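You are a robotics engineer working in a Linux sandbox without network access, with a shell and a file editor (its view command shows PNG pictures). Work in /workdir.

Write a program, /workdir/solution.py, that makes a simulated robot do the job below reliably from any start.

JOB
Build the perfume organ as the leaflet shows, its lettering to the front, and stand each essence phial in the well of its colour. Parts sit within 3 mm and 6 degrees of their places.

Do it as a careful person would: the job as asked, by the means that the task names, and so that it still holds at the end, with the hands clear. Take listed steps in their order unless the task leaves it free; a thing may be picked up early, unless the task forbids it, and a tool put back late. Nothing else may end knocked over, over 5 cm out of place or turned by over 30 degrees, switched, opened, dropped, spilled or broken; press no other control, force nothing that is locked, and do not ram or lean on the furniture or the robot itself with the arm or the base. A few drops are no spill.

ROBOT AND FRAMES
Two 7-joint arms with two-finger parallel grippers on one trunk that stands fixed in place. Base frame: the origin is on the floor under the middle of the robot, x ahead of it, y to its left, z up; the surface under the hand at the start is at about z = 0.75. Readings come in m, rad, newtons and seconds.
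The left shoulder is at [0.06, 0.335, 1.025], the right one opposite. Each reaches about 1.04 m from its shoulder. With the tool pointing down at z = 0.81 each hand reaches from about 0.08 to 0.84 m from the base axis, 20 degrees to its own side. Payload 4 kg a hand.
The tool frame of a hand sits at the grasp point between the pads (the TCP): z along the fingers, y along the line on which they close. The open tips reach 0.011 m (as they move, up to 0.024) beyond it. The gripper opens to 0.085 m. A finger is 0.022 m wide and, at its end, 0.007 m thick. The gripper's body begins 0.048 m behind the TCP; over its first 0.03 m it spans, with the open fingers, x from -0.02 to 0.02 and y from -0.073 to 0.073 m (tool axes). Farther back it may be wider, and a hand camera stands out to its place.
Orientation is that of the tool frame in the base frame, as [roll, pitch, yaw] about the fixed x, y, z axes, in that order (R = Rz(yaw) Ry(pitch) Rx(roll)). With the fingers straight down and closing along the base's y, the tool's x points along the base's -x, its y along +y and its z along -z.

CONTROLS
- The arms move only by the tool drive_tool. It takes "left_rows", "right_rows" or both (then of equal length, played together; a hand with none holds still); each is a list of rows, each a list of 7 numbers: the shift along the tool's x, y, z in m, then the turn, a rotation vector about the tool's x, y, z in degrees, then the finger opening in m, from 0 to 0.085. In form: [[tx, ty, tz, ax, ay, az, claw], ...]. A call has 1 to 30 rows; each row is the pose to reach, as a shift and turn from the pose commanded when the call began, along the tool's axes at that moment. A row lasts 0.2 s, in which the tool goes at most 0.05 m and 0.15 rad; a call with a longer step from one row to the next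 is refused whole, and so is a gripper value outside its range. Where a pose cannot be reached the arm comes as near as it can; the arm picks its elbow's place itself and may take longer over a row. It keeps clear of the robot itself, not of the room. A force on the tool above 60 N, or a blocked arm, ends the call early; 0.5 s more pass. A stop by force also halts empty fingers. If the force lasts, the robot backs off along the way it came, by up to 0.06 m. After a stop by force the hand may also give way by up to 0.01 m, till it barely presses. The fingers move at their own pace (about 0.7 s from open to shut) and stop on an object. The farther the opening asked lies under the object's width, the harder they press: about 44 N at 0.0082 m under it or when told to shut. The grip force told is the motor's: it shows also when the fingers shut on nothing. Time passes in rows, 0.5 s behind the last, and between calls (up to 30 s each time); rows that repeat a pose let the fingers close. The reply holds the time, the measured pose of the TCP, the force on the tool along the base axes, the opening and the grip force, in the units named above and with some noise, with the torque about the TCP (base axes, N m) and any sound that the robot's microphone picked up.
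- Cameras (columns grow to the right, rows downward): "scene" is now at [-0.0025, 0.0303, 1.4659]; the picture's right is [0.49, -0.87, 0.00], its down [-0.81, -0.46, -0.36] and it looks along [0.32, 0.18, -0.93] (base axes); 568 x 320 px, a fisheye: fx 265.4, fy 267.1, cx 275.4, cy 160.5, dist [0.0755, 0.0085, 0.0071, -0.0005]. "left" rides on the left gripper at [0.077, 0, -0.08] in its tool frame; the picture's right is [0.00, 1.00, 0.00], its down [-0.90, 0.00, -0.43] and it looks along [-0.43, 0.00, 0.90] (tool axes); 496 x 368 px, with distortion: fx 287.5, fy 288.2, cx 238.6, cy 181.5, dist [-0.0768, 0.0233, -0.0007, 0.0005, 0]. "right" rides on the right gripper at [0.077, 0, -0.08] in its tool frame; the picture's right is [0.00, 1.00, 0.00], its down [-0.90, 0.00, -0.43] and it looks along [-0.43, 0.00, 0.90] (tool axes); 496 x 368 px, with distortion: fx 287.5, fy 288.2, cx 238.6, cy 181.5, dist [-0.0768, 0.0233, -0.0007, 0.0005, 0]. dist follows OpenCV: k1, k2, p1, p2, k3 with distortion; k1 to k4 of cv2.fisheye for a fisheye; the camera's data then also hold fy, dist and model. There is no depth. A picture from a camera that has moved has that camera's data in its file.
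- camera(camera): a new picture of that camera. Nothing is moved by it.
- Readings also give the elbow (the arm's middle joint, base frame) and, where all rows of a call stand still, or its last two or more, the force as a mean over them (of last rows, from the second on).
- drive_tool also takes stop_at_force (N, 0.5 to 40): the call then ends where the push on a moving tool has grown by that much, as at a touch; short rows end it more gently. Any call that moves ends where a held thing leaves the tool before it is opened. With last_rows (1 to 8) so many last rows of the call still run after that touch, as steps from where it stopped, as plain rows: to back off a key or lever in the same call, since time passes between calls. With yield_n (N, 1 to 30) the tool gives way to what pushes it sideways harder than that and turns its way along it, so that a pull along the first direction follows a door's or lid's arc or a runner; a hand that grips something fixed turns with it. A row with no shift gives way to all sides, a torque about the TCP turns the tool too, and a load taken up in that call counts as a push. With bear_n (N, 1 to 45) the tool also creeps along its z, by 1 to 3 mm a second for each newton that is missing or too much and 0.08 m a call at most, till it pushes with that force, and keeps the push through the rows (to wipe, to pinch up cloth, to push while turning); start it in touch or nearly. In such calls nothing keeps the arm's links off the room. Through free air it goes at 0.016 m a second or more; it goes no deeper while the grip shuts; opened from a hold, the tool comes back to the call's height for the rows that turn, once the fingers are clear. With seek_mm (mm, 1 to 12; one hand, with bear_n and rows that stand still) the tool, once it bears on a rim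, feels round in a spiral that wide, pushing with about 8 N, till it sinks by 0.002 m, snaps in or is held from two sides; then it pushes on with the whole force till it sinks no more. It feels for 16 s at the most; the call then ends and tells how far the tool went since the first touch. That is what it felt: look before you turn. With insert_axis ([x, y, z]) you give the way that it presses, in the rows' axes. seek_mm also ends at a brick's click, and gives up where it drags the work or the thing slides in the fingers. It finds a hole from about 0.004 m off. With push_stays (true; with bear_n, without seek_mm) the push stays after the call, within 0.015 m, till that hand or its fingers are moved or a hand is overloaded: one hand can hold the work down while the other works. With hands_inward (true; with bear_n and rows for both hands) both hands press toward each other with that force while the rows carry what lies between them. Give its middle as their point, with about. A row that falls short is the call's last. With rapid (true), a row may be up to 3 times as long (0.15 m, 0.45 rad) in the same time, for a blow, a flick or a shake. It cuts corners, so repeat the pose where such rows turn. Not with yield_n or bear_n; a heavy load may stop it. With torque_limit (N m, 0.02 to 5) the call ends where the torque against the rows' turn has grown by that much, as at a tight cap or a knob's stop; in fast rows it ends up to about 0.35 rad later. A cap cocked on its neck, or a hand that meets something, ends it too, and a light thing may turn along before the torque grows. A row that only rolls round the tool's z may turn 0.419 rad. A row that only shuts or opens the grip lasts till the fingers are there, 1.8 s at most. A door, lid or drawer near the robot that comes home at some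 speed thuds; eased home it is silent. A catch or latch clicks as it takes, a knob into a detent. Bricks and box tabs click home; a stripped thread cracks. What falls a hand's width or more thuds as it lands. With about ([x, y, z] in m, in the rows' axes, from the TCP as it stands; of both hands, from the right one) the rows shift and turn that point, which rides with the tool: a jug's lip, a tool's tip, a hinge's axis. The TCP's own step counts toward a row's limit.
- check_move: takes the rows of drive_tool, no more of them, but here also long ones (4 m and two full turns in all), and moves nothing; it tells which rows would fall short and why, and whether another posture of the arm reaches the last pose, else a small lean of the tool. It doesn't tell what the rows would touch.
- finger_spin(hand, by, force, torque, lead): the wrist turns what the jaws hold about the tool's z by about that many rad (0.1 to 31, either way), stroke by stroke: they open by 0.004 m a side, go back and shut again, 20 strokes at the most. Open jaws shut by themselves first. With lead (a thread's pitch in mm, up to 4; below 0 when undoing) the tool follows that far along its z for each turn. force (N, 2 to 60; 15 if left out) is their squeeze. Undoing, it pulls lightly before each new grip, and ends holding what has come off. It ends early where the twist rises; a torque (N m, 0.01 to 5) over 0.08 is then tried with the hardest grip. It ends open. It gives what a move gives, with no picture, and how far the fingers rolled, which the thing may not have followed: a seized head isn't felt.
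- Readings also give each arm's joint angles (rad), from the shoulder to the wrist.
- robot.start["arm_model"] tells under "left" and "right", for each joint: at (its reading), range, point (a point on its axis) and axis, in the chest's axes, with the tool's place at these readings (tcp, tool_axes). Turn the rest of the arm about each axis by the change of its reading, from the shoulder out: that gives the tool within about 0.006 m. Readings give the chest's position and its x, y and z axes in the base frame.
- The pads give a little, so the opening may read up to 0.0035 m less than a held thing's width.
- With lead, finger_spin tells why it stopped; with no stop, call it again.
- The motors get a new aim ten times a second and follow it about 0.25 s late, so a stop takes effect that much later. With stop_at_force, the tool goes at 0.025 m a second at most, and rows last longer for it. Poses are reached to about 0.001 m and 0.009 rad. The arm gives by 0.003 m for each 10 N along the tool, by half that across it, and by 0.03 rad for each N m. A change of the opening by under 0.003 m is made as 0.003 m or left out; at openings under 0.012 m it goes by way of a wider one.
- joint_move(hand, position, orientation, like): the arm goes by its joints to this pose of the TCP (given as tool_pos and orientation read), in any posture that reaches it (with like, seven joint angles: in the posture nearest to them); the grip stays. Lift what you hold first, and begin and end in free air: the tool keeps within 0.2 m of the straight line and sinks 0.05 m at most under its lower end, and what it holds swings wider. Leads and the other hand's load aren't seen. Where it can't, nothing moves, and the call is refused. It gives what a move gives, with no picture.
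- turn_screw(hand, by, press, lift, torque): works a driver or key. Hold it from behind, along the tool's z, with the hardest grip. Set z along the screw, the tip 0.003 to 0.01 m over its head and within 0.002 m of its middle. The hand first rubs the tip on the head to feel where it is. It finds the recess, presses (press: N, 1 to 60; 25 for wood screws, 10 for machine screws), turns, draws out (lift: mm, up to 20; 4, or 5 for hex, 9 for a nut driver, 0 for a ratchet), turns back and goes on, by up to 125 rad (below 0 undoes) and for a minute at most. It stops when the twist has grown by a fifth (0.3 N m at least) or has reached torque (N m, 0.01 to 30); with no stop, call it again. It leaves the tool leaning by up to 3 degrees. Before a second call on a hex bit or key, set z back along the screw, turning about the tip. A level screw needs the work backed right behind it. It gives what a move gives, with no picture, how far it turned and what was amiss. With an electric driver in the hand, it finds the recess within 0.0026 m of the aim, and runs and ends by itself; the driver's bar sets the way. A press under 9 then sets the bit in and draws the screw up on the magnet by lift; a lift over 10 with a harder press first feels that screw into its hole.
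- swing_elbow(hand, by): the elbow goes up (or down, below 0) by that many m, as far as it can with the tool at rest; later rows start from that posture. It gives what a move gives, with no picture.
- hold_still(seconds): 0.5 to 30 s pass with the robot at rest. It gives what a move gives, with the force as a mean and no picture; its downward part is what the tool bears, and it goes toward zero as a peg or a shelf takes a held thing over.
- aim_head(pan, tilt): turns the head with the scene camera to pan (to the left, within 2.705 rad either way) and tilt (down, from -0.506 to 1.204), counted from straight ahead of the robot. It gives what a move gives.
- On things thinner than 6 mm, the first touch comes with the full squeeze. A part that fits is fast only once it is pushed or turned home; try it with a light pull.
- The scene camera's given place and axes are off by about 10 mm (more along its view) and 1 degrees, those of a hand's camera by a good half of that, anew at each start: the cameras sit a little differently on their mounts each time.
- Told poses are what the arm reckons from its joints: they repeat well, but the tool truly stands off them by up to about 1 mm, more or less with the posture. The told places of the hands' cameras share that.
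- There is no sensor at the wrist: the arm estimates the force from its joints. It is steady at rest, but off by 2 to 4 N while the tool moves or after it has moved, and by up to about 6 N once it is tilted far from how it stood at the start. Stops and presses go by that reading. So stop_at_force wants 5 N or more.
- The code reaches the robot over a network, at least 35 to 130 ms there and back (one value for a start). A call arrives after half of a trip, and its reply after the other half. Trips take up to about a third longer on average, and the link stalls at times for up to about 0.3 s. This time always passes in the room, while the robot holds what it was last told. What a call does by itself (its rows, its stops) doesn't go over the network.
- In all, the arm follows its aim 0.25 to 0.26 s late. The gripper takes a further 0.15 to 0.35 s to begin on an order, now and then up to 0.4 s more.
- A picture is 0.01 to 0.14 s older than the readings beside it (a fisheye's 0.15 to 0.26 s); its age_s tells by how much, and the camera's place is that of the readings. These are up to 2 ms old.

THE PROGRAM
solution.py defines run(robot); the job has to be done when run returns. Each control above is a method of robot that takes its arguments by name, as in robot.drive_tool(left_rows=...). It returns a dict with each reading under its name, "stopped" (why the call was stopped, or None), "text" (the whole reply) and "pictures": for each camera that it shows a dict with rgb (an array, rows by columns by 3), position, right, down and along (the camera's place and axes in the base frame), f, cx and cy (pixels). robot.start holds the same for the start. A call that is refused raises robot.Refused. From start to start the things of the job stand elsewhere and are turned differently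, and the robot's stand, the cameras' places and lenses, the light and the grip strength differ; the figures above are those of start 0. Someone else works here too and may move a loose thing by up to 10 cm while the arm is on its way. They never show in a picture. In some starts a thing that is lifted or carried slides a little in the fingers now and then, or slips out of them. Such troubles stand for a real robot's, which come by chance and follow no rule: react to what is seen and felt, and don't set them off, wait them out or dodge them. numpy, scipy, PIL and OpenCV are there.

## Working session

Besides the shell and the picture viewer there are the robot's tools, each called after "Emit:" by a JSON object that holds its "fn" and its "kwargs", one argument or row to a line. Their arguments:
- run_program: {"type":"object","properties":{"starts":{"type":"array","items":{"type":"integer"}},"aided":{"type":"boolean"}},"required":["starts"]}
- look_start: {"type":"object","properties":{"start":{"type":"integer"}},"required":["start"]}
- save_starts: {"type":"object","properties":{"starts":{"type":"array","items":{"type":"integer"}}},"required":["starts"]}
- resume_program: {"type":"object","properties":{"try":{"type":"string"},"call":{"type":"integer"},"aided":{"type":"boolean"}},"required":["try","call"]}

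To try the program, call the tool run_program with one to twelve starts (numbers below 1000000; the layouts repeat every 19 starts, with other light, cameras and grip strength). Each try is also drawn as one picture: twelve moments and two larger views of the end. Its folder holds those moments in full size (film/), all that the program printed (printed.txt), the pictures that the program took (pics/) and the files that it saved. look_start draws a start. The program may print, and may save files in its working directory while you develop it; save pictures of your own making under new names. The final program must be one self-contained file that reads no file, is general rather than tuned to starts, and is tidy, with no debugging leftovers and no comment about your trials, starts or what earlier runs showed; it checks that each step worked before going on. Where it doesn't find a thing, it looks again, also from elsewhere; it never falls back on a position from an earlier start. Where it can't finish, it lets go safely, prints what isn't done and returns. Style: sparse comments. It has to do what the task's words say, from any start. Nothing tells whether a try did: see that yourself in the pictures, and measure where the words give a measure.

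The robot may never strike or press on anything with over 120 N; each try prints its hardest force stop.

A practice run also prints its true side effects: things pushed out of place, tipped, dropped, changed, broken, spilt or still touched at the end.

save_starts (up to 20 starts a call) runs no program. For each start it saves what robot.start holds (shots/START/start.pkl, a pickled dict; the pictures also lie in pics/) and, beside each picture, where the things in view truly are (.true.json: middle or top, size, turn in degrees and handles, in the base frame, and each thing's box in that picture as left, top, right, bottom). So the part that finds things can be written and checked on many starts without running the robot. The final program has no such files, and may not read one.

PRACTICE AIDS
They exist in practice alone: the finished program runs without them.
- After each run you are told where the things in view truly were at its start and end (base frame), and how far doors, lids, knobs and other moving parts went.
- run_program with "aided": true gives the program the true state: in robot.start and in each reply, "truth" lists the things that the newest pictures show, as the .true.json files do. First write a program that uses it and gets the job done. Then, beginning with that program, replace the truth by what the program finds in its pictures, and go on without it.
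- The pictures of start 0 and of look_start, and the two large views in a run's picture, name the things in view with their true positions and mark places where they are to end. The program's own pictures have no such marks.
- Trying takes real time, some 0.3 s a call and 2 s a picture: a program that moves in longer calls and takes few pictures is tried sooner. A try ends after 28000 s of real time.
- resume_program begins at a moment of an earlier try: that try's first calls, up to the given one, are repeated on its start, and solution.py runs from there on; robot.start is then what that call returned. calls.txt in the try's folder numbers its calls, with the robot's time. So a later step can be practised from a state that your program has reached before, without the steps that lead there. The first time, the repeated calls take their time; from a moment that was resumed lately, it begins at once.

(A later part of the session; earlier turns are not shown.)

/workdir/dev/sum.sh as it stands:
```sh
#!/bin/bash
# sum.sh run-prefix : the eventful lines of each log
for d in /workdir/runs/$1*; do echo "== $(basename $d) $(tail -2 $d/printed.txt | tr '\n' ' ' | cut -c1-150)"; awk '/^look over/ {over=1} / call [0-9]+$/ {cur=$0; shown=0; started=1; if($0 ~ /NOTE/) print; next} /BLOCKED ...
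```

```bash
cd /workdir && cat src/f_joints.py src/g_arm.py src/h_grips.py
```

```text
# ---------------------------------------------------------------- the arms

DOWN = np.diag([-1.0, 1.0, -1.0])
OPEN = 0.085
HOVER = 0.07                    # how far above a grip the hand stops to look


def aimed(heading, tilt=0.0):
    """Tool axes for a hand whose camera faces this heading; tilt tips the fingers that way."""
    return turn(Z, heading) @ turn(Y, -tilt) @ DOWN


def watching(point, distance, R):
    """The tool pose with axes R whose camera has the point in the middle of its picture."""
    return pose(point - R @ apply(MOUNT, distance * Z), R)


def between(A, B, lap=0, step=0.04, angle=0.12):
    """Poses from A to B, going lap further times round the vertical."""
    D = B[:3, :3] @ A[:3, :3].T
    twist = np.degrees(np.arctan2(D[1, 0] - D[0, 1], D[0, 0] + D[1, 1])) + 360 * lap
    swing = rotvec(A[:3, :3].T @ turn(Z, -twist) @ B[:3, :3])
    way = B[:3, 3] - A[:3, 3]
    count = max(1, int(np.ceil(max(norm(way) / step, (abs(np.radians(twist)) + norm(swing)) / angle))))
    return [pose(A[:3, 3] + s * way, turn(Z, s * twist) @ A[:3, :3] @ Rotation.from_rotvec(s * swing).as_matrix())
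            for s in np.arange(1, count + 1) / count]


class Joints:
    """The arm's chain, to foresee which ways of the tool it can follow."""

    def __init__(self, model, chest, sign):
        self.sign = sign
        self.zero, self.range = np.array(model['at']), np.array(model['range'])
        self.points = apply(chest, model['point'])
        self.axes = unit(np.array(model['axis']) @ chest[:3, :3].T)
        self.tool = chest @ pose(model['tcp'], Rotation.from_matrix(np.transpose(model['tool_axes'])).as_matrix())

    def chain(self, q):
        turns = Rotation.from_rotvec(self.axes * (q - self.zero)[:, None]).as_matrix()
        T, axes, points = np.eye(4), [], []
        for R, axis, point in zip(turns, self.axes, self.points):
            axes.append(T[:3, :3] @ axis)
            points.append(apply(T, point))
            T = T @ pose(point - R @ point, R)
        return T @ self.tool, np.array(axes), np.array(points)

    def forward(self, q):
        T, axes, points = self.chain(q)
        return T, np.vstack([np.cross(axes, T[:3, 3] - points).T, axes.T])

    def swivel(self, q):
        """By how many degrees the elbow leans outward from its highest place."""
        _, shoulder, _, elbow, _, wrist, _ = self.chain(q)[2]
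        side = unit(np.cross(Z, wrist - shoulder))
        up = unit(np.cross(wrist - shoulder, side))
        return np.degrees(np.arctan2(self.sign * side @ (elbow - shoulder), up @ (elbow - shoulder)))

    def posture(self, T):
        """Joint angles for pose T with the elbow leaning a little outward, or None."""
        x, y, _ = T[:3, 3] - 0.3 * T[:3, 2] - self.points[1]
        q = np.array([-self.sign * np.arctan2(y, x) - 0.5, 0.6, -0.8, 1.4, 0.4, 1.4, 0.0])
        start = self.forward(q)[0]
        for target in between(start, T, step=0.08, angle=0.3) + [T] * 5:
            F, J = self.forward(q)
            lean = self.swivel(q)
            slope = [(self.swivel(q + 1e-4 * e) - lean) / 1e-4 for e in np.eye(7)[:4]] + [0] * 3
            error = np.r_[change(F, target), np.clip(30 - lean, -10, 10)]
            J = np.vstack([J, slope])
            q = q + J.T @ np.linalg.solve(J @ J.T + 1e-4 * np.eye(7), error)
        q = np.radians(wrap(np.degrees(q)))
        return q if norm(error[:6]) < 0.002 and self.room(q) > 0.06 else None

    def room(self, q):
        return min((q - self.range[:, 0]).min(), (self.range[:, 1] - q).min())

    def follow(self, q, poses):
        """The last joint angles on this way, and the least room that the joints keep to their ends."""
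        q, room = np.array(q), np.inf
        for target in poses:
            for _ in range(3):
                T, J = self.forward(q)
                error = change(T, target)
                q = q + J.T @ np.linalg.solve(J @ J.T + 1e-4 * np.eye(6), error)
            room = min(room, self.room(q))
            if norm(error[:3]) > 0.002 or room < 0:
                return q, -1.0
        return q, room



class Trouble(Exception):
    """A step did not go as planned; point, if given, is where to look anew."""

    def __init__(self, what, point=None):
        super().__init__(what)
        self.point = point


class Arm:
    def __init__(self, robot, side):
        self.robot, self.side, self.sign = robot, side, 1 if side == 'left' else -1
        start = robot.start
        chest = pose(start['chest position'], np.transpose(start['chest axes']))
        self.joints = Joints(start['arm_model'][side], chest, self.sign)
        self.eye = Eye()
        self.slant = np.zeros(6)        # how the camera's told pose differs from the tool's readings
        self.note(start)
        self.aim, self.doubt, self.claw = self.told, 0.3, OPEN     # the pose last commanded, as far as known
        self.looks = 0
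        self.held, self.grip = None, None
        self.hold, self.origin = None, None     # the held part's pose in the tool's frame, and where it can go back to

    def note(self, reply):
        def read(name):
            return np.array(reply[f'{self.side}_{name}'])
        self.told = pose(read('tool_pos'), Rotation.from_euler('xyz', read('orientation')).as_matrix())
        self.T = moved(self.told, self.slant)
        self.q, self.force, self.width = read('joint angles'), read('contact_force'), float(read('width'))

    def play(self, poses, claw=None, **options):
        """Drives through the poses; returns why the arm stopped early, if it did."""
        self.claw = self.claw if claw is None else float(np.clip(claw, 0, OPEN))
        for first in range(0, len(poses), 24):
            part = [moved(T, -self.slant) for T in poses[first:first + 24]]
            rows = [[*d[:3], *np.degrees(d[3:]), self.claw] for d in (offset(self.aim, T) for T in part)]
            reply = self.robot.drive_tool(**{f'{self.side}_rows': np.array(rows).tolist()}, **options)
            self.note(reply)
            miss = offset(part[-1], self.told)
            if reply['stopped'] or 'bear_n' in options or norm(miss[:3]) > 0.012 or norm(miss[3:]) > 0.06:
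                self.aim, self.doubt = self.told, 3.0
                self.check_hold('left the tool' in str(reply['stopped']))
                return reply['stopped'] or 'fell short'
            self.doubt += 3.0 * (norm(miss[:3]) > 0.003)
            share = self.doubt / (self.doubt + 1) * (norm(self.force) < 6)
            self.aim, self.doubt = nudged(part[-1], share * miss), (1 - share) * self.doubt + 0.003
            self.check_hold()
        return None

    def check_hold(self, gone=False):
        if self.held:
            self.held.T = self.T @ self.hold
        if self.held and (gone or self.width < self.grip.width - 0.0045):
            part, self.held = self.held, None
            part.T = part.last = None
            raise Trouble(f'the {part.name} slipped out of the fingers', self.T[:3, 3])

    def drive(self, poses, **options):
        stopped = self.play(poses, **options)
        if stopped:
            raise Trouble(f'the {self.side} arm stopped: {stopped}')

    def strain(self, T):
        """How awkward the tool pose is for this arm."""
        wrist = T[:3, 3] - 0.3 * T[:3, 2] - self.joints.points[1]
        stretch, heading = norm(wrist), wrap(yaw_of(T) + 180 - 140 * self.sign)
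        if stretch > 0.725 or norm(wrist[:2]) < 0.14 or T[2, 2] > -0.4:
            return np.inf
        return max(stretch - 0.62, 0) * 20 + (heading / 170) ** 4 + (T[2, 2] + 1) * 3

    def reaches(self, T, room=0.0):
        q = self.joints.posture(T) if self.strain(T) < np.inf else None
        return q is not None and self.joints.room(q) > room

    @property
    def hand(self):
        return Thing(hand_shape(max(self.claw, self.width)), self.T)

    @property
    def goal(self):
        return moved(self.aim, self.slant)

    def line(self, T, step=0.012):
        self.drive(between(self.goal, T, step=step))

    def sink(self, T, step=0.003, force=7, up=Z):
        """Goes down to T, or to a touch; any shift aside is made at once."""
        drop = (self.goal - T)[:3, 3] @ up
        above = shifted(T, max(drop - 0.0015, 0) * up)
        return self.play(between(self.goal, above, step=0.003) + between(above, T, step=step), stop_at_force=force)

    def rise(self, by):
        self.line(shifted(self.goal, by * Z))

    def fingers(self, claw):
        self.play([self.goal], claw)

    def unwind(self, T):
        """Goes to T by the joints, into an easy posture; for free air only."""
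        q = self.joints.posture(T)
        if q is None:
            return
        T = moved(T, -self.slant)
        try:
            self.note(self.robot.joint_move(hand=self.side, position=T[:3, 3].tolist(), like=q.tolist(),
                                            orientation=Rotation.from_matrix(T[:3, :3]).as_euler('xyz').tolist()))
        except self.robot.Refused:
            return
        self.aim, self.doubt = self.told, 1.0
        self.check_hold()

    def look(self, exact=False):
        """exact: after a move straight up or down, which leaves the arm on its commanded pose."""
        view = View(self.robot.camera(camera=self.side)['pictures'][self.side], self.eye, self.width)
        self.looks += 1
        seen(self, view)  # DBG
        self.slant += change(self.T, view.tool) / min(self.looks, 5)
        self.T = view.tool
        if exact:
            self.aim, self.doubt = moved(self.T, -self.slant), 0.0
        return view

    def follow(self, q, corners):
        """The legs of a way through the corner poses that the joints can follow, or None."""
        legs = []
        for A, B in zip(corners, corners[1:]):
            for lap in (0, 1, -1) if norm(rotvec(inverse(A) @ B)) > 0.1 else (0,):
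                part = between(A, B, lap)
                end, room = self.joints.follow(q, part)
                if room > 0.06:
                    break
            else:
                return None
            legs, q = legs + [part], end
        return legs

# ---------------------------------------------------------------- grips

# T: the tool in the part's frame
Grip = collections.namedtuple('Grip', 'T width opening cost')
PAD = 0.008                     # from a finger's tip to the middle of its pad
SLIGHT = (0, 15, -15, 30, -30, 42)


def grips(rest, point, width, headings, tilts=SLIGHT, cost=0.0):
    """Roomy and narrow grips with the pads at this point (mm) of a part that rests so, or just clear of the table."""
    found, width = [], width * MM
    for heading, tilt in itertools.product(headings, tilts):
        R, pads = aimed(heading, tilt), apply(rest, np.array(point) * MM)
        pads[2] = max(pads[2], 2.5 * MM + 0.011 * abs(R[2, 0]) + PAD * abs(R[2, 2]))
        T = inverse(rest) @ pose(pads - (tip_reach(width) - PAD) * R[:, 2], R)
        found += [Grip(T, width, width + play, cost + extra + (tilt / 25) ** 2 + 0.3 * (tilt < 0))
                  for play, extra in ((0.014, 0), (0.007, 1.5))]
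    return found


UPRIGHT = np.eye(4)
GRIPS = {
    CHEEK: grips(UPRIGHT, (0, 28, 70), 10, [90], (12, 20, 30, 40, 50)) + grips(UPRIGHT, (0, 0, 38), 10, [90], cost=1.5)
    + grips(UPRIGHT, (0, 71, 142), 10, [90, -90], cost=4)
    + [grip for rest in CHEEK.rests[1:] for z in (118, 145) for grip in grips(rest, (0, 72, z), 18, [0, 180], (0, -20))],
    TIER: [grip for z in (0, 13, 16) for grip in grips(UPRIGHT, (0, 0, z), 44, [0, 180], cost=z / 12)],
    CREST: grips(UPRIGHT, (-32, 0, 30), 12, [0]) + grips(UPRIGHT, (32, 0, 30), 12, [180])
    + [grip for rest in (CREST.rests[1], CREST.rests[1] @ HALF_TURN) for x in (-76, -50, 50, 76)
       for grip in grips(rest, (x, 0, 23), 46, [0, 180], (0, 20, -20), abs(x) / 100)],
    PHIAL: grips(UPRIGHT, (0, 0, 51), 20, [0], SLIGHT + (55,))
    + grips(PHIAL.rests[1], (0, 0, 50), 20, [90], (-35, -45, -55)) + grips(PHIAL.rests[1], (0, 0, 20), 25, [90, -90])
    + grips(PHIAL.rests[1], (0, 0, PHIAL_TOP / 2), PHIAL_TOP, [0, 180], cost=2),
    POT: grips(UPRIGHT, (0, 0, 21), 24, [0], SLIGHT + (55,))
    + grips(POT.rests[1], (0, 0, 22), 24, [90], (-35, -45)) + grips(POT.rests[1], (0, 0, 16), 24, [90, -90]),
}
SPINS = [pose(R=turn(Z, angle)) for angle in range(0, 360, 30)]

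# pick, place: poses of the part, which for a round one include how it is spun
Plan = collections.namedtuple('Plan', 'arm grip pick place cost')


def bottom(shape, T):
    return (shape.skin @ T[2, :3]).min() + T[2, 3]


def backed(T, by):
    return shifted(T, -by * T[:3, 2])


def apart(first, second):
    """Whether two hands can take up and leave these grips on one part."""
    def hand(grip, back):
        return Thing(hand_shape(grip.opening), backed(grip.T, back))

    return first.T[:3, 2] @ second.T[:3, 2] < 0.6 and all(
        hand(first, a).distance(apply(other.T, other.shape.skin)) > 0.012
        for a, b in ((0, 0), (0, 0.035), (0.035, 0)) for other in [hand(second, b)])


class Planner:
    """Chooses the arms and the grips that take a part from where it is to another pose with most room."""

    def __init__(self, scene, arms, part, shunned=()):
        self.arms, self.part, self.room, self.shunned = arms, part, Room(scene, part), shunned
        self.grips = sorted(GRIPS[part.shape], key=lambda grip: grip.cost)

    def crowding(self, at, grip):
        """How tight it is for the open hand to come down on the part at this pose."""
        T, hand, shape = at @ grip.T, hand_shape(grip.opening), self.part.shape
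        if apply(T, hand_shape(grip.width).corners)[:, 2].min() < bottom(shape, at) + 1.5 * MM:
            return np.inf
        least = FAR
        for up in (0, 0.012, 0.035, HOVER):
            least = min(least, self.room.gap(hand, shifted(T, up * Z)),
                        2 * hand.distance(apply(inverse(shifted(T, up * Z)) @ at, shape.skin)))
            if least < 1.5 * MM:
                return np.inf
        raised = shifted(at, 0.016 * Z)
        return 0.008 / least + 12 * self.room.screened(apply(raised, shape.inner), raised @ grip.T)

    def best(self, arm, at, grip):
        """The cost and the spin of the part that are best for this grip."""
        spins = [at @ spin for spin in SPINS] if self.part.shape.period == 0 else [at]
        best = np.inf, None
        penalty = 3 * sum(plan.arm is arm and np.allclose(plan.grip.T[:3, :3], grip.T[:3, :3]) for plan in self.shunned)
        for strain, T in sorted(((arm.strain(shifted(T @ grip.T, HOVER * Z)), T) for T in spins), key=lambda pair: pair[0]):
            if strain < best[0] and abs((T @ grip.T)[2, 1]) < 0.25:
                cost = strain + penalty + self.crowding(T, grip)
                if cost < best[0] and arm.reaches(T @ grip.T):
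                    best = cost, T
        return best

    def direct(self, end):
        """One plan that does it, as a list; empty if there is none."""
        found = []
        for grip, arm in itertools.product(self.grips, self.arms):
            if grip.cost + 1.5 < min((plan.cost for plan in found), default=np.inf):
                first, pick = self.best(arm, self.part.T, grip)
                second, place = self.best(arm, end, grip) if pick is not None else (0, None)
                if place is not None:
                    found.append(Plan(arm, grip, pick, place, grip.cost + first + second))
        return sorted(found, key=lambda plan: plan.cost)[:1]

    def handed(self, end):
        """Two plans that pass the part from hand to hand in the air; empty if there are none."""
        def options(at):
            return [Plan(arm, grip, T, T, grip.cost + cost) for grip, arm in itertools.product(self.grips, self.arms)
                    for cost, T in [self.best(arm, at, grip)] if T is not None]

        pairs = [(a, b) for a, b in itertools.product(options(self.part.T), options(end)) if a.arm is not b.arm]
        for giving, taking in sorted(pairs, key=lambda pair: pair[0].cost + pair[1].cost)[:200]:
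            T = self.meeting(giving, taking) if apart(giving.grip, taking.grip) else None
            if T is not None:
                return [giving._replace(place=T), taking._replace(pick=T)]
        return []

    def meeting(self, giving, taking):
        """A pose of the part, low and in free air, at which both hands slant down to it from their own sides."""
        a, b, shape = giving.grip.T[:3, 2], taking.grip.T[:3, 2], self.part.shape
        across, up = -giving.arm.sign * unit(a - b), -unit(a + b)
        for z, x, y, yaw in itertools.product(np.arange(0.92, 1.13, 0.04), (0.42, 0.34, 0.5), (0, -0.12, 0.12), (0, 25, -25)):
            R = turn(Z, yaw) @ np.array([np.cross(across, up), across, up])
            T = pose([x, y, z] - R @ shape.ball[0], R)
            tools = [(plan, backed(T @ plan.grip.T, back)) for plan in (giving, taking) for back in (0, HOVER)]
            if (self.room.leeway(shape, T) > 0.03
                    and all(self.room.leeway(hand_shape(plan.grip.opening), tool) > 0.03 for plan, tool in tools)
                    and all(plan.arm.reaches(tool, 0.25) for plan, tool in tools)):
                return T
        return None
```

```bash
cd /workdir && cat src/i_moves.py src/j_job.py src/k_job.py
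```

```text
# ---------------------------------------------------------------- getting about and looking

SURVEY = [(0.36, -0.36), (0.52, -0.40), (0.60, -0.24), (0.40, -0.16), (0.34, 0.0), (0.54, 0.0)]
MIDDLE = 0.1                    # the y about which the left arm mirrors the survey
WOOD_SPOTS = np.array([(x, y, BOARD) for x in range(-90, 91, 10) for y in range(-60, 101, 10)]) * MM


class Workshop:
    def __init__(self, robot):
        self.robot, self.scene = robot, Scene()
        self.arms = [Arm(robot, 'right'), Arm(robot, 'left')]

    def other(self, arm):
        return self.arms[arm is self.arms[0]]

    def route(self, arm, end):
        """The lowest clear way up, across and down to this tool pose, or None."""
        room, start = Room(self.scene, arm.held, hands=[self.other(arm).hand]), arm.goal
        bodies = [(arm.hand.shape, np.eye(4))] + [(part.shape, arm.hold) for part in [arm.held] if part]

        def clear(T):
            return all(room.leeway(shape, T @ at) > 0.018 for shape, at in bodies)

        for detour in (0, 1):
            for top in np.arange(min(start[2, 3], end[2, 3], 1.2), 1.21, 0.02):
                first, last = (shifted(T, Z * max(top - T[2, 3], 0)) for T in (start, end))
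                if clear(first) and clear(last):
                    via = []
                    if detour:
                        half = between(first, last, step=norm(last[:3, 3] - first[:3, 3]) / 1.5 + MM, angle=10)[0]
                        via = [shifted(half, X * (0.42 - half[0, 3] + 0.3 * half[0, 2]))]
                    legs = arm.follow(arm.q, [start, first, *via, last, end])
                    if legs is None or any(room.gap(arm.hand.shape, T) < 0 for T in legs[-1]):
                        break
                    if all(clear(T) for leg in legs[1:-1] for T in leg):
                        return [T for leg in legs for T in leg]
        return None

    def travel(self, arm, end):
        """Takes the hand to this pose; returns whether there was a way."""
        if not self.other(arm).held or arm.held:
            self.park(self.other(arm))
        return self.reach(arm, end)

    def reach(self, arm, end):
        way = self.route(arm, end) if 0 < arm.joints.swivel(arm.q) < 65 else None
        if way is None:
            self.swing(arm, end)
            way = self.route(arm, end)
        if way is not None:
            arm.drive(way)
        return way is not None

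    def swing(self, arm, end):
        """High above the table, brings the arm into an easy posture with the tool turned as at end."""
        def perch(T):
            wrist = np.clip(backed(T, 0.3)[:2, 3] * [1, arm.sign], (0.36, 0.08), (0.46, 0.5)) * [1, arm.sign]
            return pose([*(wrist + 0.3 * T[:2, 2]), 1.13], T[:3, :3])

        upright = pose(arm.goal[:3, 3], aimed(yaw_of(arm.goal) + 180))
        for T in (arm.goal,) if arm.held else (upright, arm.goal):
            way = self.route(arm, perch(T))
            if way is not None:
                arm.drive(way)
                dbg(' NOTE swing', arm.side, arm.held and arm.held.name) if arm.held else 0  # DBG
                arm.unwind(pose(perch(T)[:3, 3], end[:3, :3]) if self.other(arm).held else perch(end))
                return

    def park(self, arm):
        spot = pose([0.42, 0.56 * arm.sign, 1.12], aimed(180))
        if norm(arm.T[:3, 3] - spot[:3, 3]) > 0.03 and not self.reach(arm, spot):
            raise Trouble(f'the {arm.side} arm finds no way aside')

    def inspect(self, arm, point, distance, headings):
        """Pictures of a point from several sides."""
        views, room = [], Room(self.scene)
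        for heading in headings:
            for farther, tilt in itertools.product((0, 0.03, 0.07, 0.12, 0.18), (0, -20, 20, 35)):
                T = watching(point, distance + farther, aimed(heading * arm.sign, tilt))
                if arm.strain(T) < 4 and room.leeway(hand_shape(OPEN), T) > 0.02 and arm.reaches(T):
                    if self.travel(arm, T):
                        views.append(arm.look())
                    break
        return views

    def sweep(self, arm, shift=0.0):
        """Pictures of this arm's side of the table, from straight above."""
        views, R = [], aimed(90 * arm.sign, -25)
        for x, y in SURVEY:
            eye = np.array([x + shift, MIDDLE - y if arm.sign > 0 else y, 1.2])
            if self.travel(arm, pose(eye - R @ MOUNT[:3, 3], R)):
                views.append(arm.look())
        return views

    def base_in(self, view, near=None):
        """The base's pose by one picture alone, or None."""
        region, yaws = (TABLE, range(0, 360, 2)) if near is None else (around(near, 0.04), yaw_of(near) + np.arange(-4, 5, 2))
        poses = scan(BASE, pose(self.scene.level * Z), [view], region, yaws)[:4]
        found = max((fit(BASE, T, [view], [], LOOSE) for T in poses), key=lambda f: (f.support - 0.5) * f.count, default=None)
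        return found.T if found and found.support > 0.8 and found.count > 120 else None

    def survey(self):
        """Finds everything, and calibrates both hand cameras on the base."""
        scene, base, views, sightings = self.scene, self.scene.base, [], {}
        for arm in self.arms:
            own = self.sweep(arm)
            for shift in (0.08, -0.08, None):
                near = next((T for T in map(self.base_in, own[::-1]) if T is not None), None)
                if near is not None:
                    break
                if shift is None:
                    raise Trouble('the base is not found')
                own += self.sweep(arm, shift)
            own += self.inspect(arm, near[:3, 3] + 0.02 * Z, 0.4, (20, 110, 190, 260))
            sightings[arm] = {view: inverse(view.T) @ T for view in own for T in [self.base_in(view, near)] if T is not None}
            base.T = level(near)
            calibrate(arm.eye, base, sightings[arm])
            woods = [view.colour(apply(base.T, WOOD_SPOTS)) for view in own]
            arm.eye.gain = BASE_RGB / np.median([wood for wood in woods if wood is not None], 0)
            views += own
        scene.level = base.T[2, 3]
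        scene.search(views)
        for arm in self.arms[::-1]:
            for view in self.inspect(arm, base.T[:3, 3] + 0.02 * Z, 0.21, (260, 190, 110, 20)):
                sightings[arm][view] = inverse(view.T) @ base.T
            calibrate(arm.eye, base, sightings[arm])
            dbg('cal', arm.side, len(sightings[arm]), offset(np.eye(4), arm.eye.fix) * 1000, base.T[:3, 3] * 1000, yaw_of(base.T))  # DBG
        scene.level = base.T[2, 3]

# ---------------------------------------------------------------- handling the parts

# how far a part sinks into its seat
DEPTH = {CHEEK: 9 * MM, TIER: 12 * MM, CREST: 12 * MM, PHIAL: 12 * MM, POT: 8 * MM}
# how far above its grip the finger tips are still clear of a part
BRINK = {CHEEK: 0.04, TIER: 0.022, CREST: 0.032, PHIAL: 0.023, POT: 0.055}
FIRM = (0.001, 0.001, 0.001, 0.002, 0.006, 0.002)
SLID = (0.006, 0.001, 0.006, 0.003, 0.15, 0.003)
SLIDES = [pose([x * MM, 0, z * MM], turn(Y, angle)) for x in (-5, 0, 5) for z in (0, 6) for angle in (-14, -7, 0, 7, 14)]
SEATED = (0.0015, 0.0015, 0.0005, 0.001, 0.001, 0.005)


class Fitter(Workshop):
    def __init__(self, robot):
        super().__init__(robot)
        self.doubted = set()

    def sight(self, arm, part, earlier=(), exact=True):
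        """Looks whether the part is still there and measures it anew; returns the pictures that agree on it."""
        scene, views, hands = self.scene, [arm.look(exact)], [self.other(arm).hand]
        T = scene.confirm(part, views, hands)
        if T is None:
            point = part.middle
            scene.put(part, None)
            raise Trouble(f'the {part.name} is not where it was', point)
        if earlier and norm(change(part.T, T)[:2]) < 2 * MM:
            views += earlier
            T = fit(part.shape, part.T, views, scene.known(part) + hands, STANDING).T
        part.T = T
        return views

    def check_neighbours(self, part, view):
        """A loose thing that has left its place may now stand in the hand's way."""
        scene = self.scene
        for thing in scene.known(part, scene.leaflet, scene.base):
            near = norm(thing.middle - part.middle) < 0.14 + thing.shape.ball[1]
            if near and not thing.placed and (thing, part) not in self.doubted and scene.shown(thing, view):
                found = fit(thing.shape, thing.T, [view], scene.known(thing), STANDING, reaches=WIDE)
                dbg('    nb', thing.name, view.n, '%.2f' % found.support, found.count)  # DBG
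                if found.support < 0.33 and found.count > 40:
                    self.doubted.add((thing, part))
                    raise Trouble(f'the {thing.name} is not where it was', thing.middle)

    def grasp(self, part, plan, up=Z):
        """Closes the fingers on the part, coming down the direction up."""
        arm, grip = plan.arm, plan.grip

        def tool(height):
            return shifted(part.T @ grip.T, height * up)

        if not self.travel(arm, tool(HOVER)):
            raise Trouble(f'no way to the {part.name}')
        arm.fingers(grip.opening)
        start, views = arm.goal, self.sight(arm, part, exact=False)
        self.check_neighbours(part, views[0])
        try:
            arm.line(tool(BRINK[part.shape]), 0.015)
            start, views = arm.goal, self.sight(arm, part, views)
            if arm.sink(tool(0), up=up):
                if (arm.T - tool(0))[:3, 3] @ up > 3 * MM:
                    raise Trouble(f'the fingers meet something at the {part.name}', part.middle)
                arm.line(shifted(arm.T, 3 * MM * up))
            self.sight(arm, part, views)
            arm.fingers(0)
            dbg(' grip %.1f' % (arm.width * 1000), arm.force)  # DBG
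            if abs(arm.width - grip.width + 0.001) > 0.003:
                arm.fingers(grip.opening)
                raise Trouble(f'the {part.name} is not in the fingers', part.middle)
        except Trouble:
            arm.play(between(arm.goal, start, step=0.012))
            raise
        # The pads centre the part and square it up.
        slip = offset(part.T @ grip.T, arm.T) * [1, 0, 1, 0, 1, 0]
        arm.held, arm.grip, arm.hold = part, grip, inverse(nudged(grip.T, slip))

    def pick(self, part, plan):
        part.T = plan.pick
        self.grasp(part, plan)
        plan.arm.origin = part.T
        plan.arm.line(shifted(plan.arm.goal, 0.03 * Z), 0.008)

    def gauge(self, arm, spread=FIRM):
        """Looks how the held part sits in the fingers, where it may have slid."""
        view, part = arm.look(exact=True), arm.held
        found = refit(part.shape, view.tool @ arm.hold, [view], self.scene.known(part), spread, SLID,
                      [view.tool @ slide @ arm.hold for slide in SLIDES], view.tool)
        d = offset(view.tool, found.T @ inverse(arm.hold)) * 1000  # DBG
        dbg(' SLID' if norm(d[:3]) > 2 or abs(d[4]) > 20 else ' hand', view.n, '%.2f %.2f %d %s' % (found.support, found.weakest, found.count, d))  # DBG
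        part.T, arm.hold = found.T, inverse(view.tool) @ found.T
        keep(view, part.name + ' held', [part], [])  # DBG
        return view

    def hand_over(self, part, giving, taking):
        giver, taker = giving.arm, taking.arm
        if not self.travel(giver, giving.place @ giving.grip.T):
            raise Trouble(f'no way for the {part.name}')
        self.gauge(giver, (0.002, 0.002, 0.002, 0.03, 0.01, 0.004))
        self.grasp(part, taking, -(part.T @ taking.grip.T)[:3, 2])
        giver.held = taker.origin = None
        giver.fingers(giver.grip.opening)
        giver.line(backed(giver.goal, HOVER))

    def place(self, part, plan):
        arm, scene, seat = plan.arm, self.scene, part.on
        spin, depth = pose(R=(inverse(part.home) @ plan.place)[:3, :3]), DEPTH[part.shape]
        room = Room(scene, part)

        def tool(up):
            return shifted(part.home @ spin @ inverse(arm.hold), up * Z)

        def seated():
            return part.T[2, 3] - part.home[2, 3] < 4 * MM

        def align():
            view = self.gauge(arm)
            found = fit(seat.shape, seat.T, [view], scene.known(seat), SEATED)
            dbg(' seat', '%.2f' % found.support, found.count, change(seat.T, found.T) * 1000)  # DBG
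            keep(view, part.name + ' place', [part, Thing(seat.shape, found.T)], scene.known())  # DBG
            if found.support < 0.5 and found.count > 20:
                raise Trouble(f'the {seat.name} is not where it was', seat.middle)
            scene.put(seat, found.T)
            if min(room.gap(hand_shape(arm.grip.opening), tool(up)) for up in (0, depth, 0.03)) < 0.5 * MM:
                raise Trouble(f'the {part.name} has slid too far in the fingers')

        if not self.travel(arm, tool(depth + 0.04)):
            raise Trouble(f'no way for the {part.name}')
        for attempt in range(4):
            arm.line(tool(depth + 0.025))
            align()
            arm.drive(between(arm.goal, tool(depth + 0.02), step=0.012, angle=0.06))
            arm.sink(tool(depth + 0.004))
            align()
            arm.sink(tool(-0.003), step=MM, force=6)
            dbg(' in' if seated() else ' BLOCKED', offset(tool(0) @ arm.hold, arm.T @ arm.hold) * 1000, arm.force, str(self.robot.stop)[:18])  # DBG
            if not seated() and (attempt or part.shape not in (TIER, CREST)):
                arm.play([arm.goal] * 3, bear_n=6, seek_mm=2, insert_axis=(-arm.T[2, :3]).tolist())
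                dbg(' SEEK', offset(tool(0) @ arm.hold, arm.T @ arm.hold) * 1000, arm.force, str(self.robot.stop)[:60])  # DBG
            if seated():
                return self.release(arm, part.home @ spin)
            arm.rise(0.012)
        raise Trouble(f'the {part.name} does not go in', seat.middle)

    def release(self, arm, T):
        part, arm.held = arm.held, None
        part.T = T
        arm.fingers(arm.grip.opening)
        arm.rise(HOVER)
        self.sight(arm, part)

    def set_down(self, arm, places):
        T = next((T for T in places if self.travel(arm, shifted(T @ inverse(arm.hold), 0.05 * Z))), None)
        if T is None:
            raise Trouble(f'no place to set the {arm.held.name} down')
        arm.line(shifted(T @ inverse(arm.hold), 0.035 * Z))
        self.gauge(arm)
        arm.sink(shifted(T @ inverse(arm.hold), -0.003 * Z), step=0.002, force=6)
        self.release(arm, T)

# ---------------------------------------------------------------- the job

TRIES = 6
FORECOURT = [(x * MM, -0.092, BOARD * MM) for x in (-60, 60, -110, 110)]      # free places on the base


class Job(Fitter):
    def __init__(self, robot):
        super().__init__(robot)
        self.tries, self.hunts = collections.Counter(), collections.Counter()
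        self.shunned = collections.defaultdict(list)
        self.plots, self.spots = [], []         # the level places where tiers and phials have stood

    def relocate(self, point):
        """Looks round a point anew."""
        scene = self.scene
        arm = min(self.arms, key=lambda arm: -arm.sign * (point[1] - MIDDLE / 2))
        spot = np.r_[point[:2], np.clip(point[2] - 0.03, scene.level, scene.level + 0.08)]
        scene.review(self.inspect(arm, spot, 0.3, (20, 70, 110, 160, 200, 290)), around(pose(spot), 0.22))

    def hunt(self, thing):
        """Looks closely where a missing thing was glimpsed and, failing that, over the whole table."""
        dbg(' sweep for', thing.name, thing.lead)  # DBG
        self.hunts[thing] += 1
        if thing.lead is not None:
            self.relocate(thing.lead)
        if thing.T is None:
            shift = (0.08, 0.0, -0.08)[self.hunts[thing] % 3]
            self.scene.review([view for arm in self.arms for view in self.sweep(arm, shift)])

    def spare_places(self, part):
        """Poses for the part on a free, level spot: standing, or a round one also lying."""
        shape, base, room = part.shape, self.scene.base, Room(self.scene, part)
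        spots, rests = list(self.plots), [UPRIGHT, HALF_TURN]
        if base.T is not None and shape is CHEEK:
            spots.append(base.T @ pose(np.array([0, CHANNEL_Y, BOARD]) * MM))
        if not shape.period:
            spots = [T @ pose(x * X) for T in spots for x in (-0.08, 0, 0.08)] + self.spots
            spots += [base.T @ pose(spot) for spot in FORECOURT if base.T is not None]
            rests = [UPRIGHT] + [pose(R=turn(Z, yaw)) @ shape.rests[1] for yaw in (0, 180, 90, 270)]
        for rest in rests:
            poses = [spot @ shifted(rest, -apply(rest, shape.ball[0]) * [1, 1, 0]) for spot in spots]
            gaps = [room.gap(shape, shifted(T, 0.02 * Z)) * (norm(change(part.T, T)[:3]) > 0.03) for T in poses]
            yield from [poses[i] for i in np.argsort(gaps)[::-1][:4] if gaps[i] > 0.015]

    def loose_near(self, part, poses, reach):
        """The loose phials and pot that come this near to the part at any of these poses, nearest first."""
        points = np.vstack([apply(T, part.shape.skin) for T in poses])
        loose = [other for other in self.scene.known(part) if not other.shape.period and not other.placed]
        return sorted((other for other in loose if other.distance(points) < reach), key=lambda other: other.distance(points))

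    def set_aside(self, parts):
        """Moves the first of these that can be moved to a spare place; returns whether there was one."""
        for part in parts:
            planner = Planner(self.scene, self.arms, part, self.shunned[part])
            for T in self.spare_places(part):
                for plan in planner.direct(T):
                    dbg(part.name, 'NOTE aside', plan.arm.side, T[:3, 3] * 1000, 'call', calls())  # DBG
                    self.pick(part, plan)
                    self.set_down(plan.arm, [plan.place])
                    return True
        return False

    def fit_part(self, part):
        start, home = part.T, part.home
        in_the_way = self.loose_near(part, [shifted(home, up * Z) for up in (-0.06, -0.03, 0, 0.03)], 2 * MM)
        if in_the_way:
            if not self.set_aside(in_the_way):
                raise Trouble(f'the {in_the_way[0].name} is in the way', in_the_way[0].middle)
            return
        planner = Planner(self.scene, self.arms, part, self.shunned[part])
        plans = planner.direct(home) or planner.handed(home)
        if not plans:
            if not self.set_aside(self.loose_near(part, [start, home], FAR)[:2] + [part]):
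                raise Trouble(f'no grip for the {part.name}', part.middle)
            return
        dbg(part.name, *['%s %.1f' % (plan.arm.side, plan.cost) for plan in plans], 'call', calls())  # DBG
        try:
            self.pick(part, plans[0])
            if len(plans) > 1:
                self.hand_over(part, *plans)
            self.place(part, plans[-1])
        except Trouble:
            self.shunned[part] += plans * (part.T is not None)
            raise
        if part.shape in (TIER, PHIAL) and lean_of(start) < 1 and start[2, 3] < self.scene.level + 3 * MM:
            (self.plots if part.shape is TIER else self.spots).append(start)

    def next_part(self):
        """The part that is due by the leaflet's order, passing over those that were tried too often."""
        scene = self.scene
        for step in scene.steps:
            due = [part for part in step if part.ready and not part.placed and not scene.bears(part) and self.tries[part] < TRIES]
            if due:
                return min(due, key=lambda part: self.tries[part] // 2)
        return None

    def empty_hands(self):
        for arm in self.arms:
            if arm.held:
                planner = Planner(self.scene, self.arms, arm.held)
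                spare = (T for at in self.spare_places(arm.held) for T in planner.best(arm, at, arm.grip)[1:] if T is not None)
                self.set_down(arm, itertools.chain([arm.origin] * (arm.origin is not None), spare))

    def build(self):
        scene, doubts, checked = self.scene, [], None
        for _ in range(70):
            try:
                self.empty_hands()
                while doubts:
                    self.relocate(doubts.pop())
                part = self.next_part()
                lost = [thing for thing in scene.missing() if self.hunts[thing] < (TRIES if thing in (part, scene.base) else 2)]
                if lost:
                    self.hunt(lost[0])
                elif part is not None:
                    self.tries[part] += 1
                    if part.T is not None:
                        self.fit_part(part)
                elif checked != self.tries and scene.base.T is not None:
                    checked = self.tries.copy()
                    dbg('look over', 'call', calls())  # DBG
                    self.relocate(apply(scene.base.T, [0, 0.02, 0.12]))
                else:
                    return
            except Trouble as trouble:
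                dbg('TROUBLE', calls(), trouble.args, self.robot.stop)  # DBG
                print(trouble)
                doubts += [trouble.point] * (trouble.point is not None)

    def finish(self):
        """Leaves the hands empty and clear, and tells what is not done."""
        for step in (self.empty_hands, *(functools.partial(self.park, arm) for arm in self.arms)):
            try:
                step()
            except Trouble as trouble:
                print(trouble)
        left = [part.name for part in self.scene.parts if not part.placed]
        print('Not in place: ' + ', '.join(left) if left else 'The perfume organ is built and filled.')


def run(robot):
    job = Job(robot)
    try:
        job.survey()
        job.build()
    except Trouble as trouble:
        print(trouble)
    job.finish()
```

```bash
cd /workdir && ls runs | tail -12; dev/sum.sh 016 130 30; cat dev/rv.py; cat dev/t_plan.py; cat dev/t_route.py; ls data shots | head -60
```

```text
014_start19
014_start20
015_start19
015_start20
015_start21
015_start24
016_start21
016_start23
016_start24
016_start25
017_start24
018_start24
== 016_start21 The perfume organ is built and filled. calls 521 sim 935.9 pics 160 real 560 
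right cheek right 2.0 call 82
 SLID 37 0.74 0.76 92 [ 1.9  0.   4.   0.1 -2.5 -0.5]
pink tier left 1.2 call 122
 SLID 50 1.00 1.00 141 [ -2.2   0.1   0.    0.5 116.7  -0.5]
cream tier right 3.2 call 141
 NOTE swing right cream tier
 SLID 55 0.98 0.97 130 [ -4.4   0.1   0.6   0.6 281.7  -0.4]
 SLID 56 0.98 0.94 158 [ -2.2  -0.1  -2.9  -0.1 160.2   0.4]
strip pot right 3.5 call 449
 BLOCKED [-0.   0.4  7.3  1.2  6.3 -2.1] [ 0.4 -0.8  1.1] stopped in row 7 (
 SEEK [ 2.1 -0.3 -0.3  6.1 -2.8 -0.9] [ 0.6 -1.3  1.1] stopped in row 3 (right hand): it sank and bears again, or i
== 016_start23 Not in place: green tier, pink tier, crest, yellow phial, green phial, white phial, orange phial, red phial, purple phial, pink phial, blue phial, bro
left cheek right 2.3 call 67
 BLOCKED [ 0.  -0.   8.8 -3.8 -5.8  5.7] [ 2.  -2.4  2.7] stopped in row 8 (
 SEEK [  0.2   0.3   4.4 -40.8   0.    1. ] [ 0.9 -2.7  1.4] stopped in row 3 (right hand): it sank and bears again, or i
 BLOCKED [-0.2  1.   7.9  3.2 -0.6  3.2] [ 1.3 -3.2  0.5] stopped in row 10 
 SEEK [-0.5  1.5  0.4 22.2  2.4 -7.1] [ 0.8 -2.3  2.2] stopped in row 3 (right hand): it sank and bears again, or i
green tier left 1.3 call 114
TROUBLE 122 ('the green tier is not where it was',) None
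  found green tier 0.99 hue 0.1 lean 0 [370.  315.1 759.4]
TROUBLE 134 ('no grip for the green tier',) None
TROUBLE 147 ('no grip for the green tier',) None
TROUBLE 162 ('no grip for the green tier',) None
TROUBLE 176 ('no grip for the green tier',) None
TROUBLE 189 ('no grip for the green tier',) None
TROUBLE 203 ('no grip for the pink tier',) None
TROUBLE 216 ('no grip for the pink tier',) None
TROUBLE 230 ('no grip for the pink tier',) None
TROUBLE 243 ('no grip for the pink tier',) None
TROUBLE 257 ('no grip for the pink tier',) None
TROUBLE 270 ('no grip for the pink tier',) None
crest left 3.3 right 1.0 call 305
TROUBLE 313 ('the fingers meet something at the crest',) None
crest left 3.2 right 1.3 call 325
TROUBLE 334 ('the fingers meet something at the crest',) None
crest left 3.6 right 1.4 call 346
 NOTE swing right crest
TROUBLE 371 ('no way for the crest',) None
TROUBLE 371 ('no place to set the crest down',) None
TROUBLE 371 ('no place to set the crest down',) None
TROUBLE 371 ('no place to set the crest down',) None
TROUBLE 371 ('no place to set the crest down',) None
== 016_start24 The perfume organ is built and filled. calls 535 sim 963.5 pics 166 real 568 
left cheek right 4.1 call 67
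 BLOCKED [0.3 1.1 5.3 3.7 0.7 0.5] [ 0.9 -1.9  1.8] stopped in row 12 
 SEEK [ 0.7  1.6  1.3 -5.3  9.6 17.4] [-1.   2.8  3.5] None
pink tier left 3.9 call 129
TROUBLE 135 ('the pink tier is not where it was',) None
  found pink tier 0.97 hue 0.2 lean 0 [495.  375.5 759.1]
yellow phial left 3.7 call 205
 NOTE swing left yellow phial
TROUBLE 216 ('no way for the yellow phial',) None
green phial left 3.2 call 243
 NOTE swing left green phial
TROUBLE 254 ('no way for the green phial',) None
orange phial right 2.5 call 304
 NOTE swing right orange phial
== 016_start25 Not in place: green tier, pink tier, cream tier calls 678 sim 1186.3 pics 223 real 748 
green tier left 1.7 call 105
 BLOCKED [  0.3  -0.5   9.7   2.5 -10.   -3.5] [-0.3 -0.8  0. ] stopped in row 10 
crest left 2.1 call 170
 BLOCKED [ 0.5  0.3 11.3  8.  -8.1  4.3] [ 1.1  0.  -1.2] stopped in row 10 
 BLOCKED [ 0.6  0.  11.3 -5.8 -5.4  3.7] [0.  0.5 1.5] stopped in row 8 (
 SEEK [ 0.3 -1.1 11.3 -2.8 -3.4 -4.3] [-0.2 -2.   5.7] None
 BLOCKED [ 0.7  0.1 11.3  3.7 -4.3  2.7] [ 0.9 -0.7  1.1] stopped in row 9 (
 SEEK [-0.2 -1.2 11.4  4.6  2.7 18.7] [-0.6 -2.4  3.4] None
 BLOCKED [ 0.2  0.6 11.4  3.2 -1.1  1.8] [-0.1  0.4  0.2] stopped in row 9 (
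 SEEK [ 1.  -0.6 11.4  6.2 -0.1 -4.2] [1.3 0.1 3.6] None
TROUBLE 211 ('the crest does not go in',) None
TROUBLE 232 ('no grip for the green tier',) None
crest left 2.1 call 246
 BLOCKED [ 0.7  0.4 10.6  2.9 -5.9 -4.8] [ 1.1 -0.5 -0.9] stopped in row 10 
 BLOCKED [ 0.6  0.2 10.5  2.2 -1.9  1.1] [-0.1 -0.6 -0.2] stopped in row 11 
 SEEK [ 0.6 -1.8 10.2 10.9  3.1  7.7] [ 0.2 -1.9  2.8] None
 BLOCKED [-0.8  0.4 10.1 -3.3  0.8  4.3] [ 0.3 -0.1 -1.8] stopped in row 11 
 SEEK [ 0.2 -1.4 10.3 -1.5  4.7 17.7] [-0.7 -0.4  2.6] None
 BLOCKED [-0.6  0.3 10.5  1.2  2.9 -3.6] [-1.2 -1.1 -1.7] stopped in row 11 
 SEEK [ 0.1 -1.2  9.8  3.3 -3.1  3.8] [-0.1 -0.5  2.4] None
TROUBLE 288 ('the crest does not go in',) None
TROUBLE 309 ('no grip for the green tier',) None
strip pot right 2.8 call 575
 BLOCKED [-0.2 -0.4  6.9 -3.  -1.9 -0.2] [ 1.5 -2.3  1.2] stopped in row 10 
 SEEK [ 2.5  0.1 -1.  -5.   2.1 -0.2] [ 1.2 -0.9  0.6] stopped in row 3 (right hand): it sank and bears again, or i
# usage: rv.py run_dir out n n n ...  : overlays of the logged views
exec(open('/workdir/dev/load.py').read())
def views(d):
    D=pickle.load(open(d+'/views.pkl','rb')); V=[]
    for e in D['views']:
        p=dict(e['pic']); p['rgb']=cv2.imdecode(p['rgb'],1); eye=Eye(); eye.fix,eye.gain=e['fix'],e['gain']; v=View(p,eye,e['width']); v.e=e; v.n=len(V); v.side=e['side']; v.keep=[]; v.label=''; V.append(v)
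    for n,l,th in D['keep']: V[n].keep=[Thing(globals()[s],T) for s,T in th]; V[n].label=l
    return V
def scene_of(v):
    S=Scene()
    for t in S.things: t.T=v.e['world'][t.name]
    return S
if __name__=='__main__':
    V=views(sys.argv[1]); s=float(sys.argv[2]); ns=[int(a) for a in sys.argv[3:]]
    mont([overlay(V[n],V[n].keep,s) for n in ns],'/workdir/v/a.png',max(1,min(len(ns),int(4/s))),labels=['%d %s'%(n%len(V),V[n].label) for n in ns])
exec(open('dev/load.py').read())
class R_: pass
def tell(S,p,b):
    T=inverse(S.base.T)@b.place@b.grip.T; tilt=np.degrees(np.arcsin(-b.grip.T[2,0]))
    return '%s%s%d@%d/%.0f%s'%(p.name[:2],b.arm.side[0].upper(),round(tilt),round(wrap(yaw_of(T)+180)/30),b.cost,'n' if b.grip.opening-b.grip.width<.01 else '')
if __name__=='__main__':
  for k in [int(a) for a in sys.argv[1:]] or STARTS:
    S=world(k); rb=R_(); rb.start=pickle.load(open(f'shots/{k%19}/start.pkl','rb')); arms=[Arm(rb,'right'),Arm(rb,'left')]; o=[]; t0=time.time()
    for p in S.parts:
        if p.T is None: o.append(p.name+':?'); p.T=p.home; continue
        P=Planner(S,arms,p); b=P.direct(p.home) or P.handed(p.home)
        o.append('+'.join(tell(S,p,x) for x in b) if b else p.name.upper()+':NONE')
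        if len(b)>1: print(b[0].place, [x.grip.T[:3,3] for x in b])
        p.T=p.home
    print(k,'%.0fs'%(time.time()-t0),*o,flush=True)
exec(open('/workdir/dev/rv.py').read().split("if __name__")[0])
def case(run,lay,label,call):
    V=views('/workdir/runs/'+run); C=pickle.load(open('/workdir/runs/'+run+'/views.pkl','rb'))['calls']
    class R: start=pickle.load(open(f'/workdir/shots/{lay}/start.pkl','rb'))
    v=[v for v in V if v.label.startswith(label) and v.e['call']<call][-1]
    for c in C[v.e['call']:call]: print(c[0],c[1],c[3],c[4][0],c[4][3])
    J=Job(R); J.scene=scene_of(v); S=J.scene; S.level=S.base.T[2,3]
    arm=[a for a in J.arms if a.side==v.side][0]; o=J.other(arm); o.T=pose([.42,.56*o.sign,1.12],aimed(180))
    part=[p for p in S.parts if p.name==label][0]
    P=Planner(S,J.arms,part); g=min(P.grips,key=lambda g:norm(offset(part.T@g.T,v.tool)*[1,1,1,.1,.1,.1]))
    c,place=P.best(arm,part.home,g); end=shifted(place@g.T,.052*Z)
    print('end',end[:3,3],'heading %.0f tilt %.0f'%(yaw_of(end)+180,180-lean_of(end)),'posture',arm.joints.posture(end))
    wrist = np.clip(backed(end, 0.3)[:2, 3] * [1, arm.sign], (0.36, 0.08), (0.46, 0.5)) * [1, arm.sign]
    per=pose([*(wrist + 0.3 * end[:2, 2]), 1.13], end[:3, :3]); q=arm.joints.posture(per); print('perch',per[:3,3],q)
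    if q is not None: print(arm.joints.follow(q,between(per,pose([*end[:2,3],1.13],end[:3,:3]))),arm.joints.follow(q,between(per,pose([*end[:2,3],1.03],end[:3,:3]))))
case('016_start24',5,'yellow phial',216)
case('016_start23',4,'crest',371)
data:
c19.pkl
c22.pkl
c30.pkl
c39.pkl
c40.pkl
c42.pkl
c44.pkl
c46.pkl
c47.pkl
c48.pkl
c50.pkl
c51.pkl
c52.pkl
c54.pkl
c56.pkl
s19.pkl
s22.pkl
s30.pkl
s39.pkl
s40.pkl
s42.pkl
s44.pkl
s46.pkl
s47.pkl
s48.pkl
s50.pkl
s51.pkl
s52.pkl
s54.pkl
s56.pkl
w19.pkl
w22.pkl
w30.pkl
w39.pkl
w40.pkl
w42.pkl
w44.pkl
w46.pkl
w47.pkl
w48.pkl
w50.pkl
w51.pkl
w52.pkl
w54.pkl
w56.pkl

shots:
0
1
10
11
12
13
14
15
16
17
18
2
```

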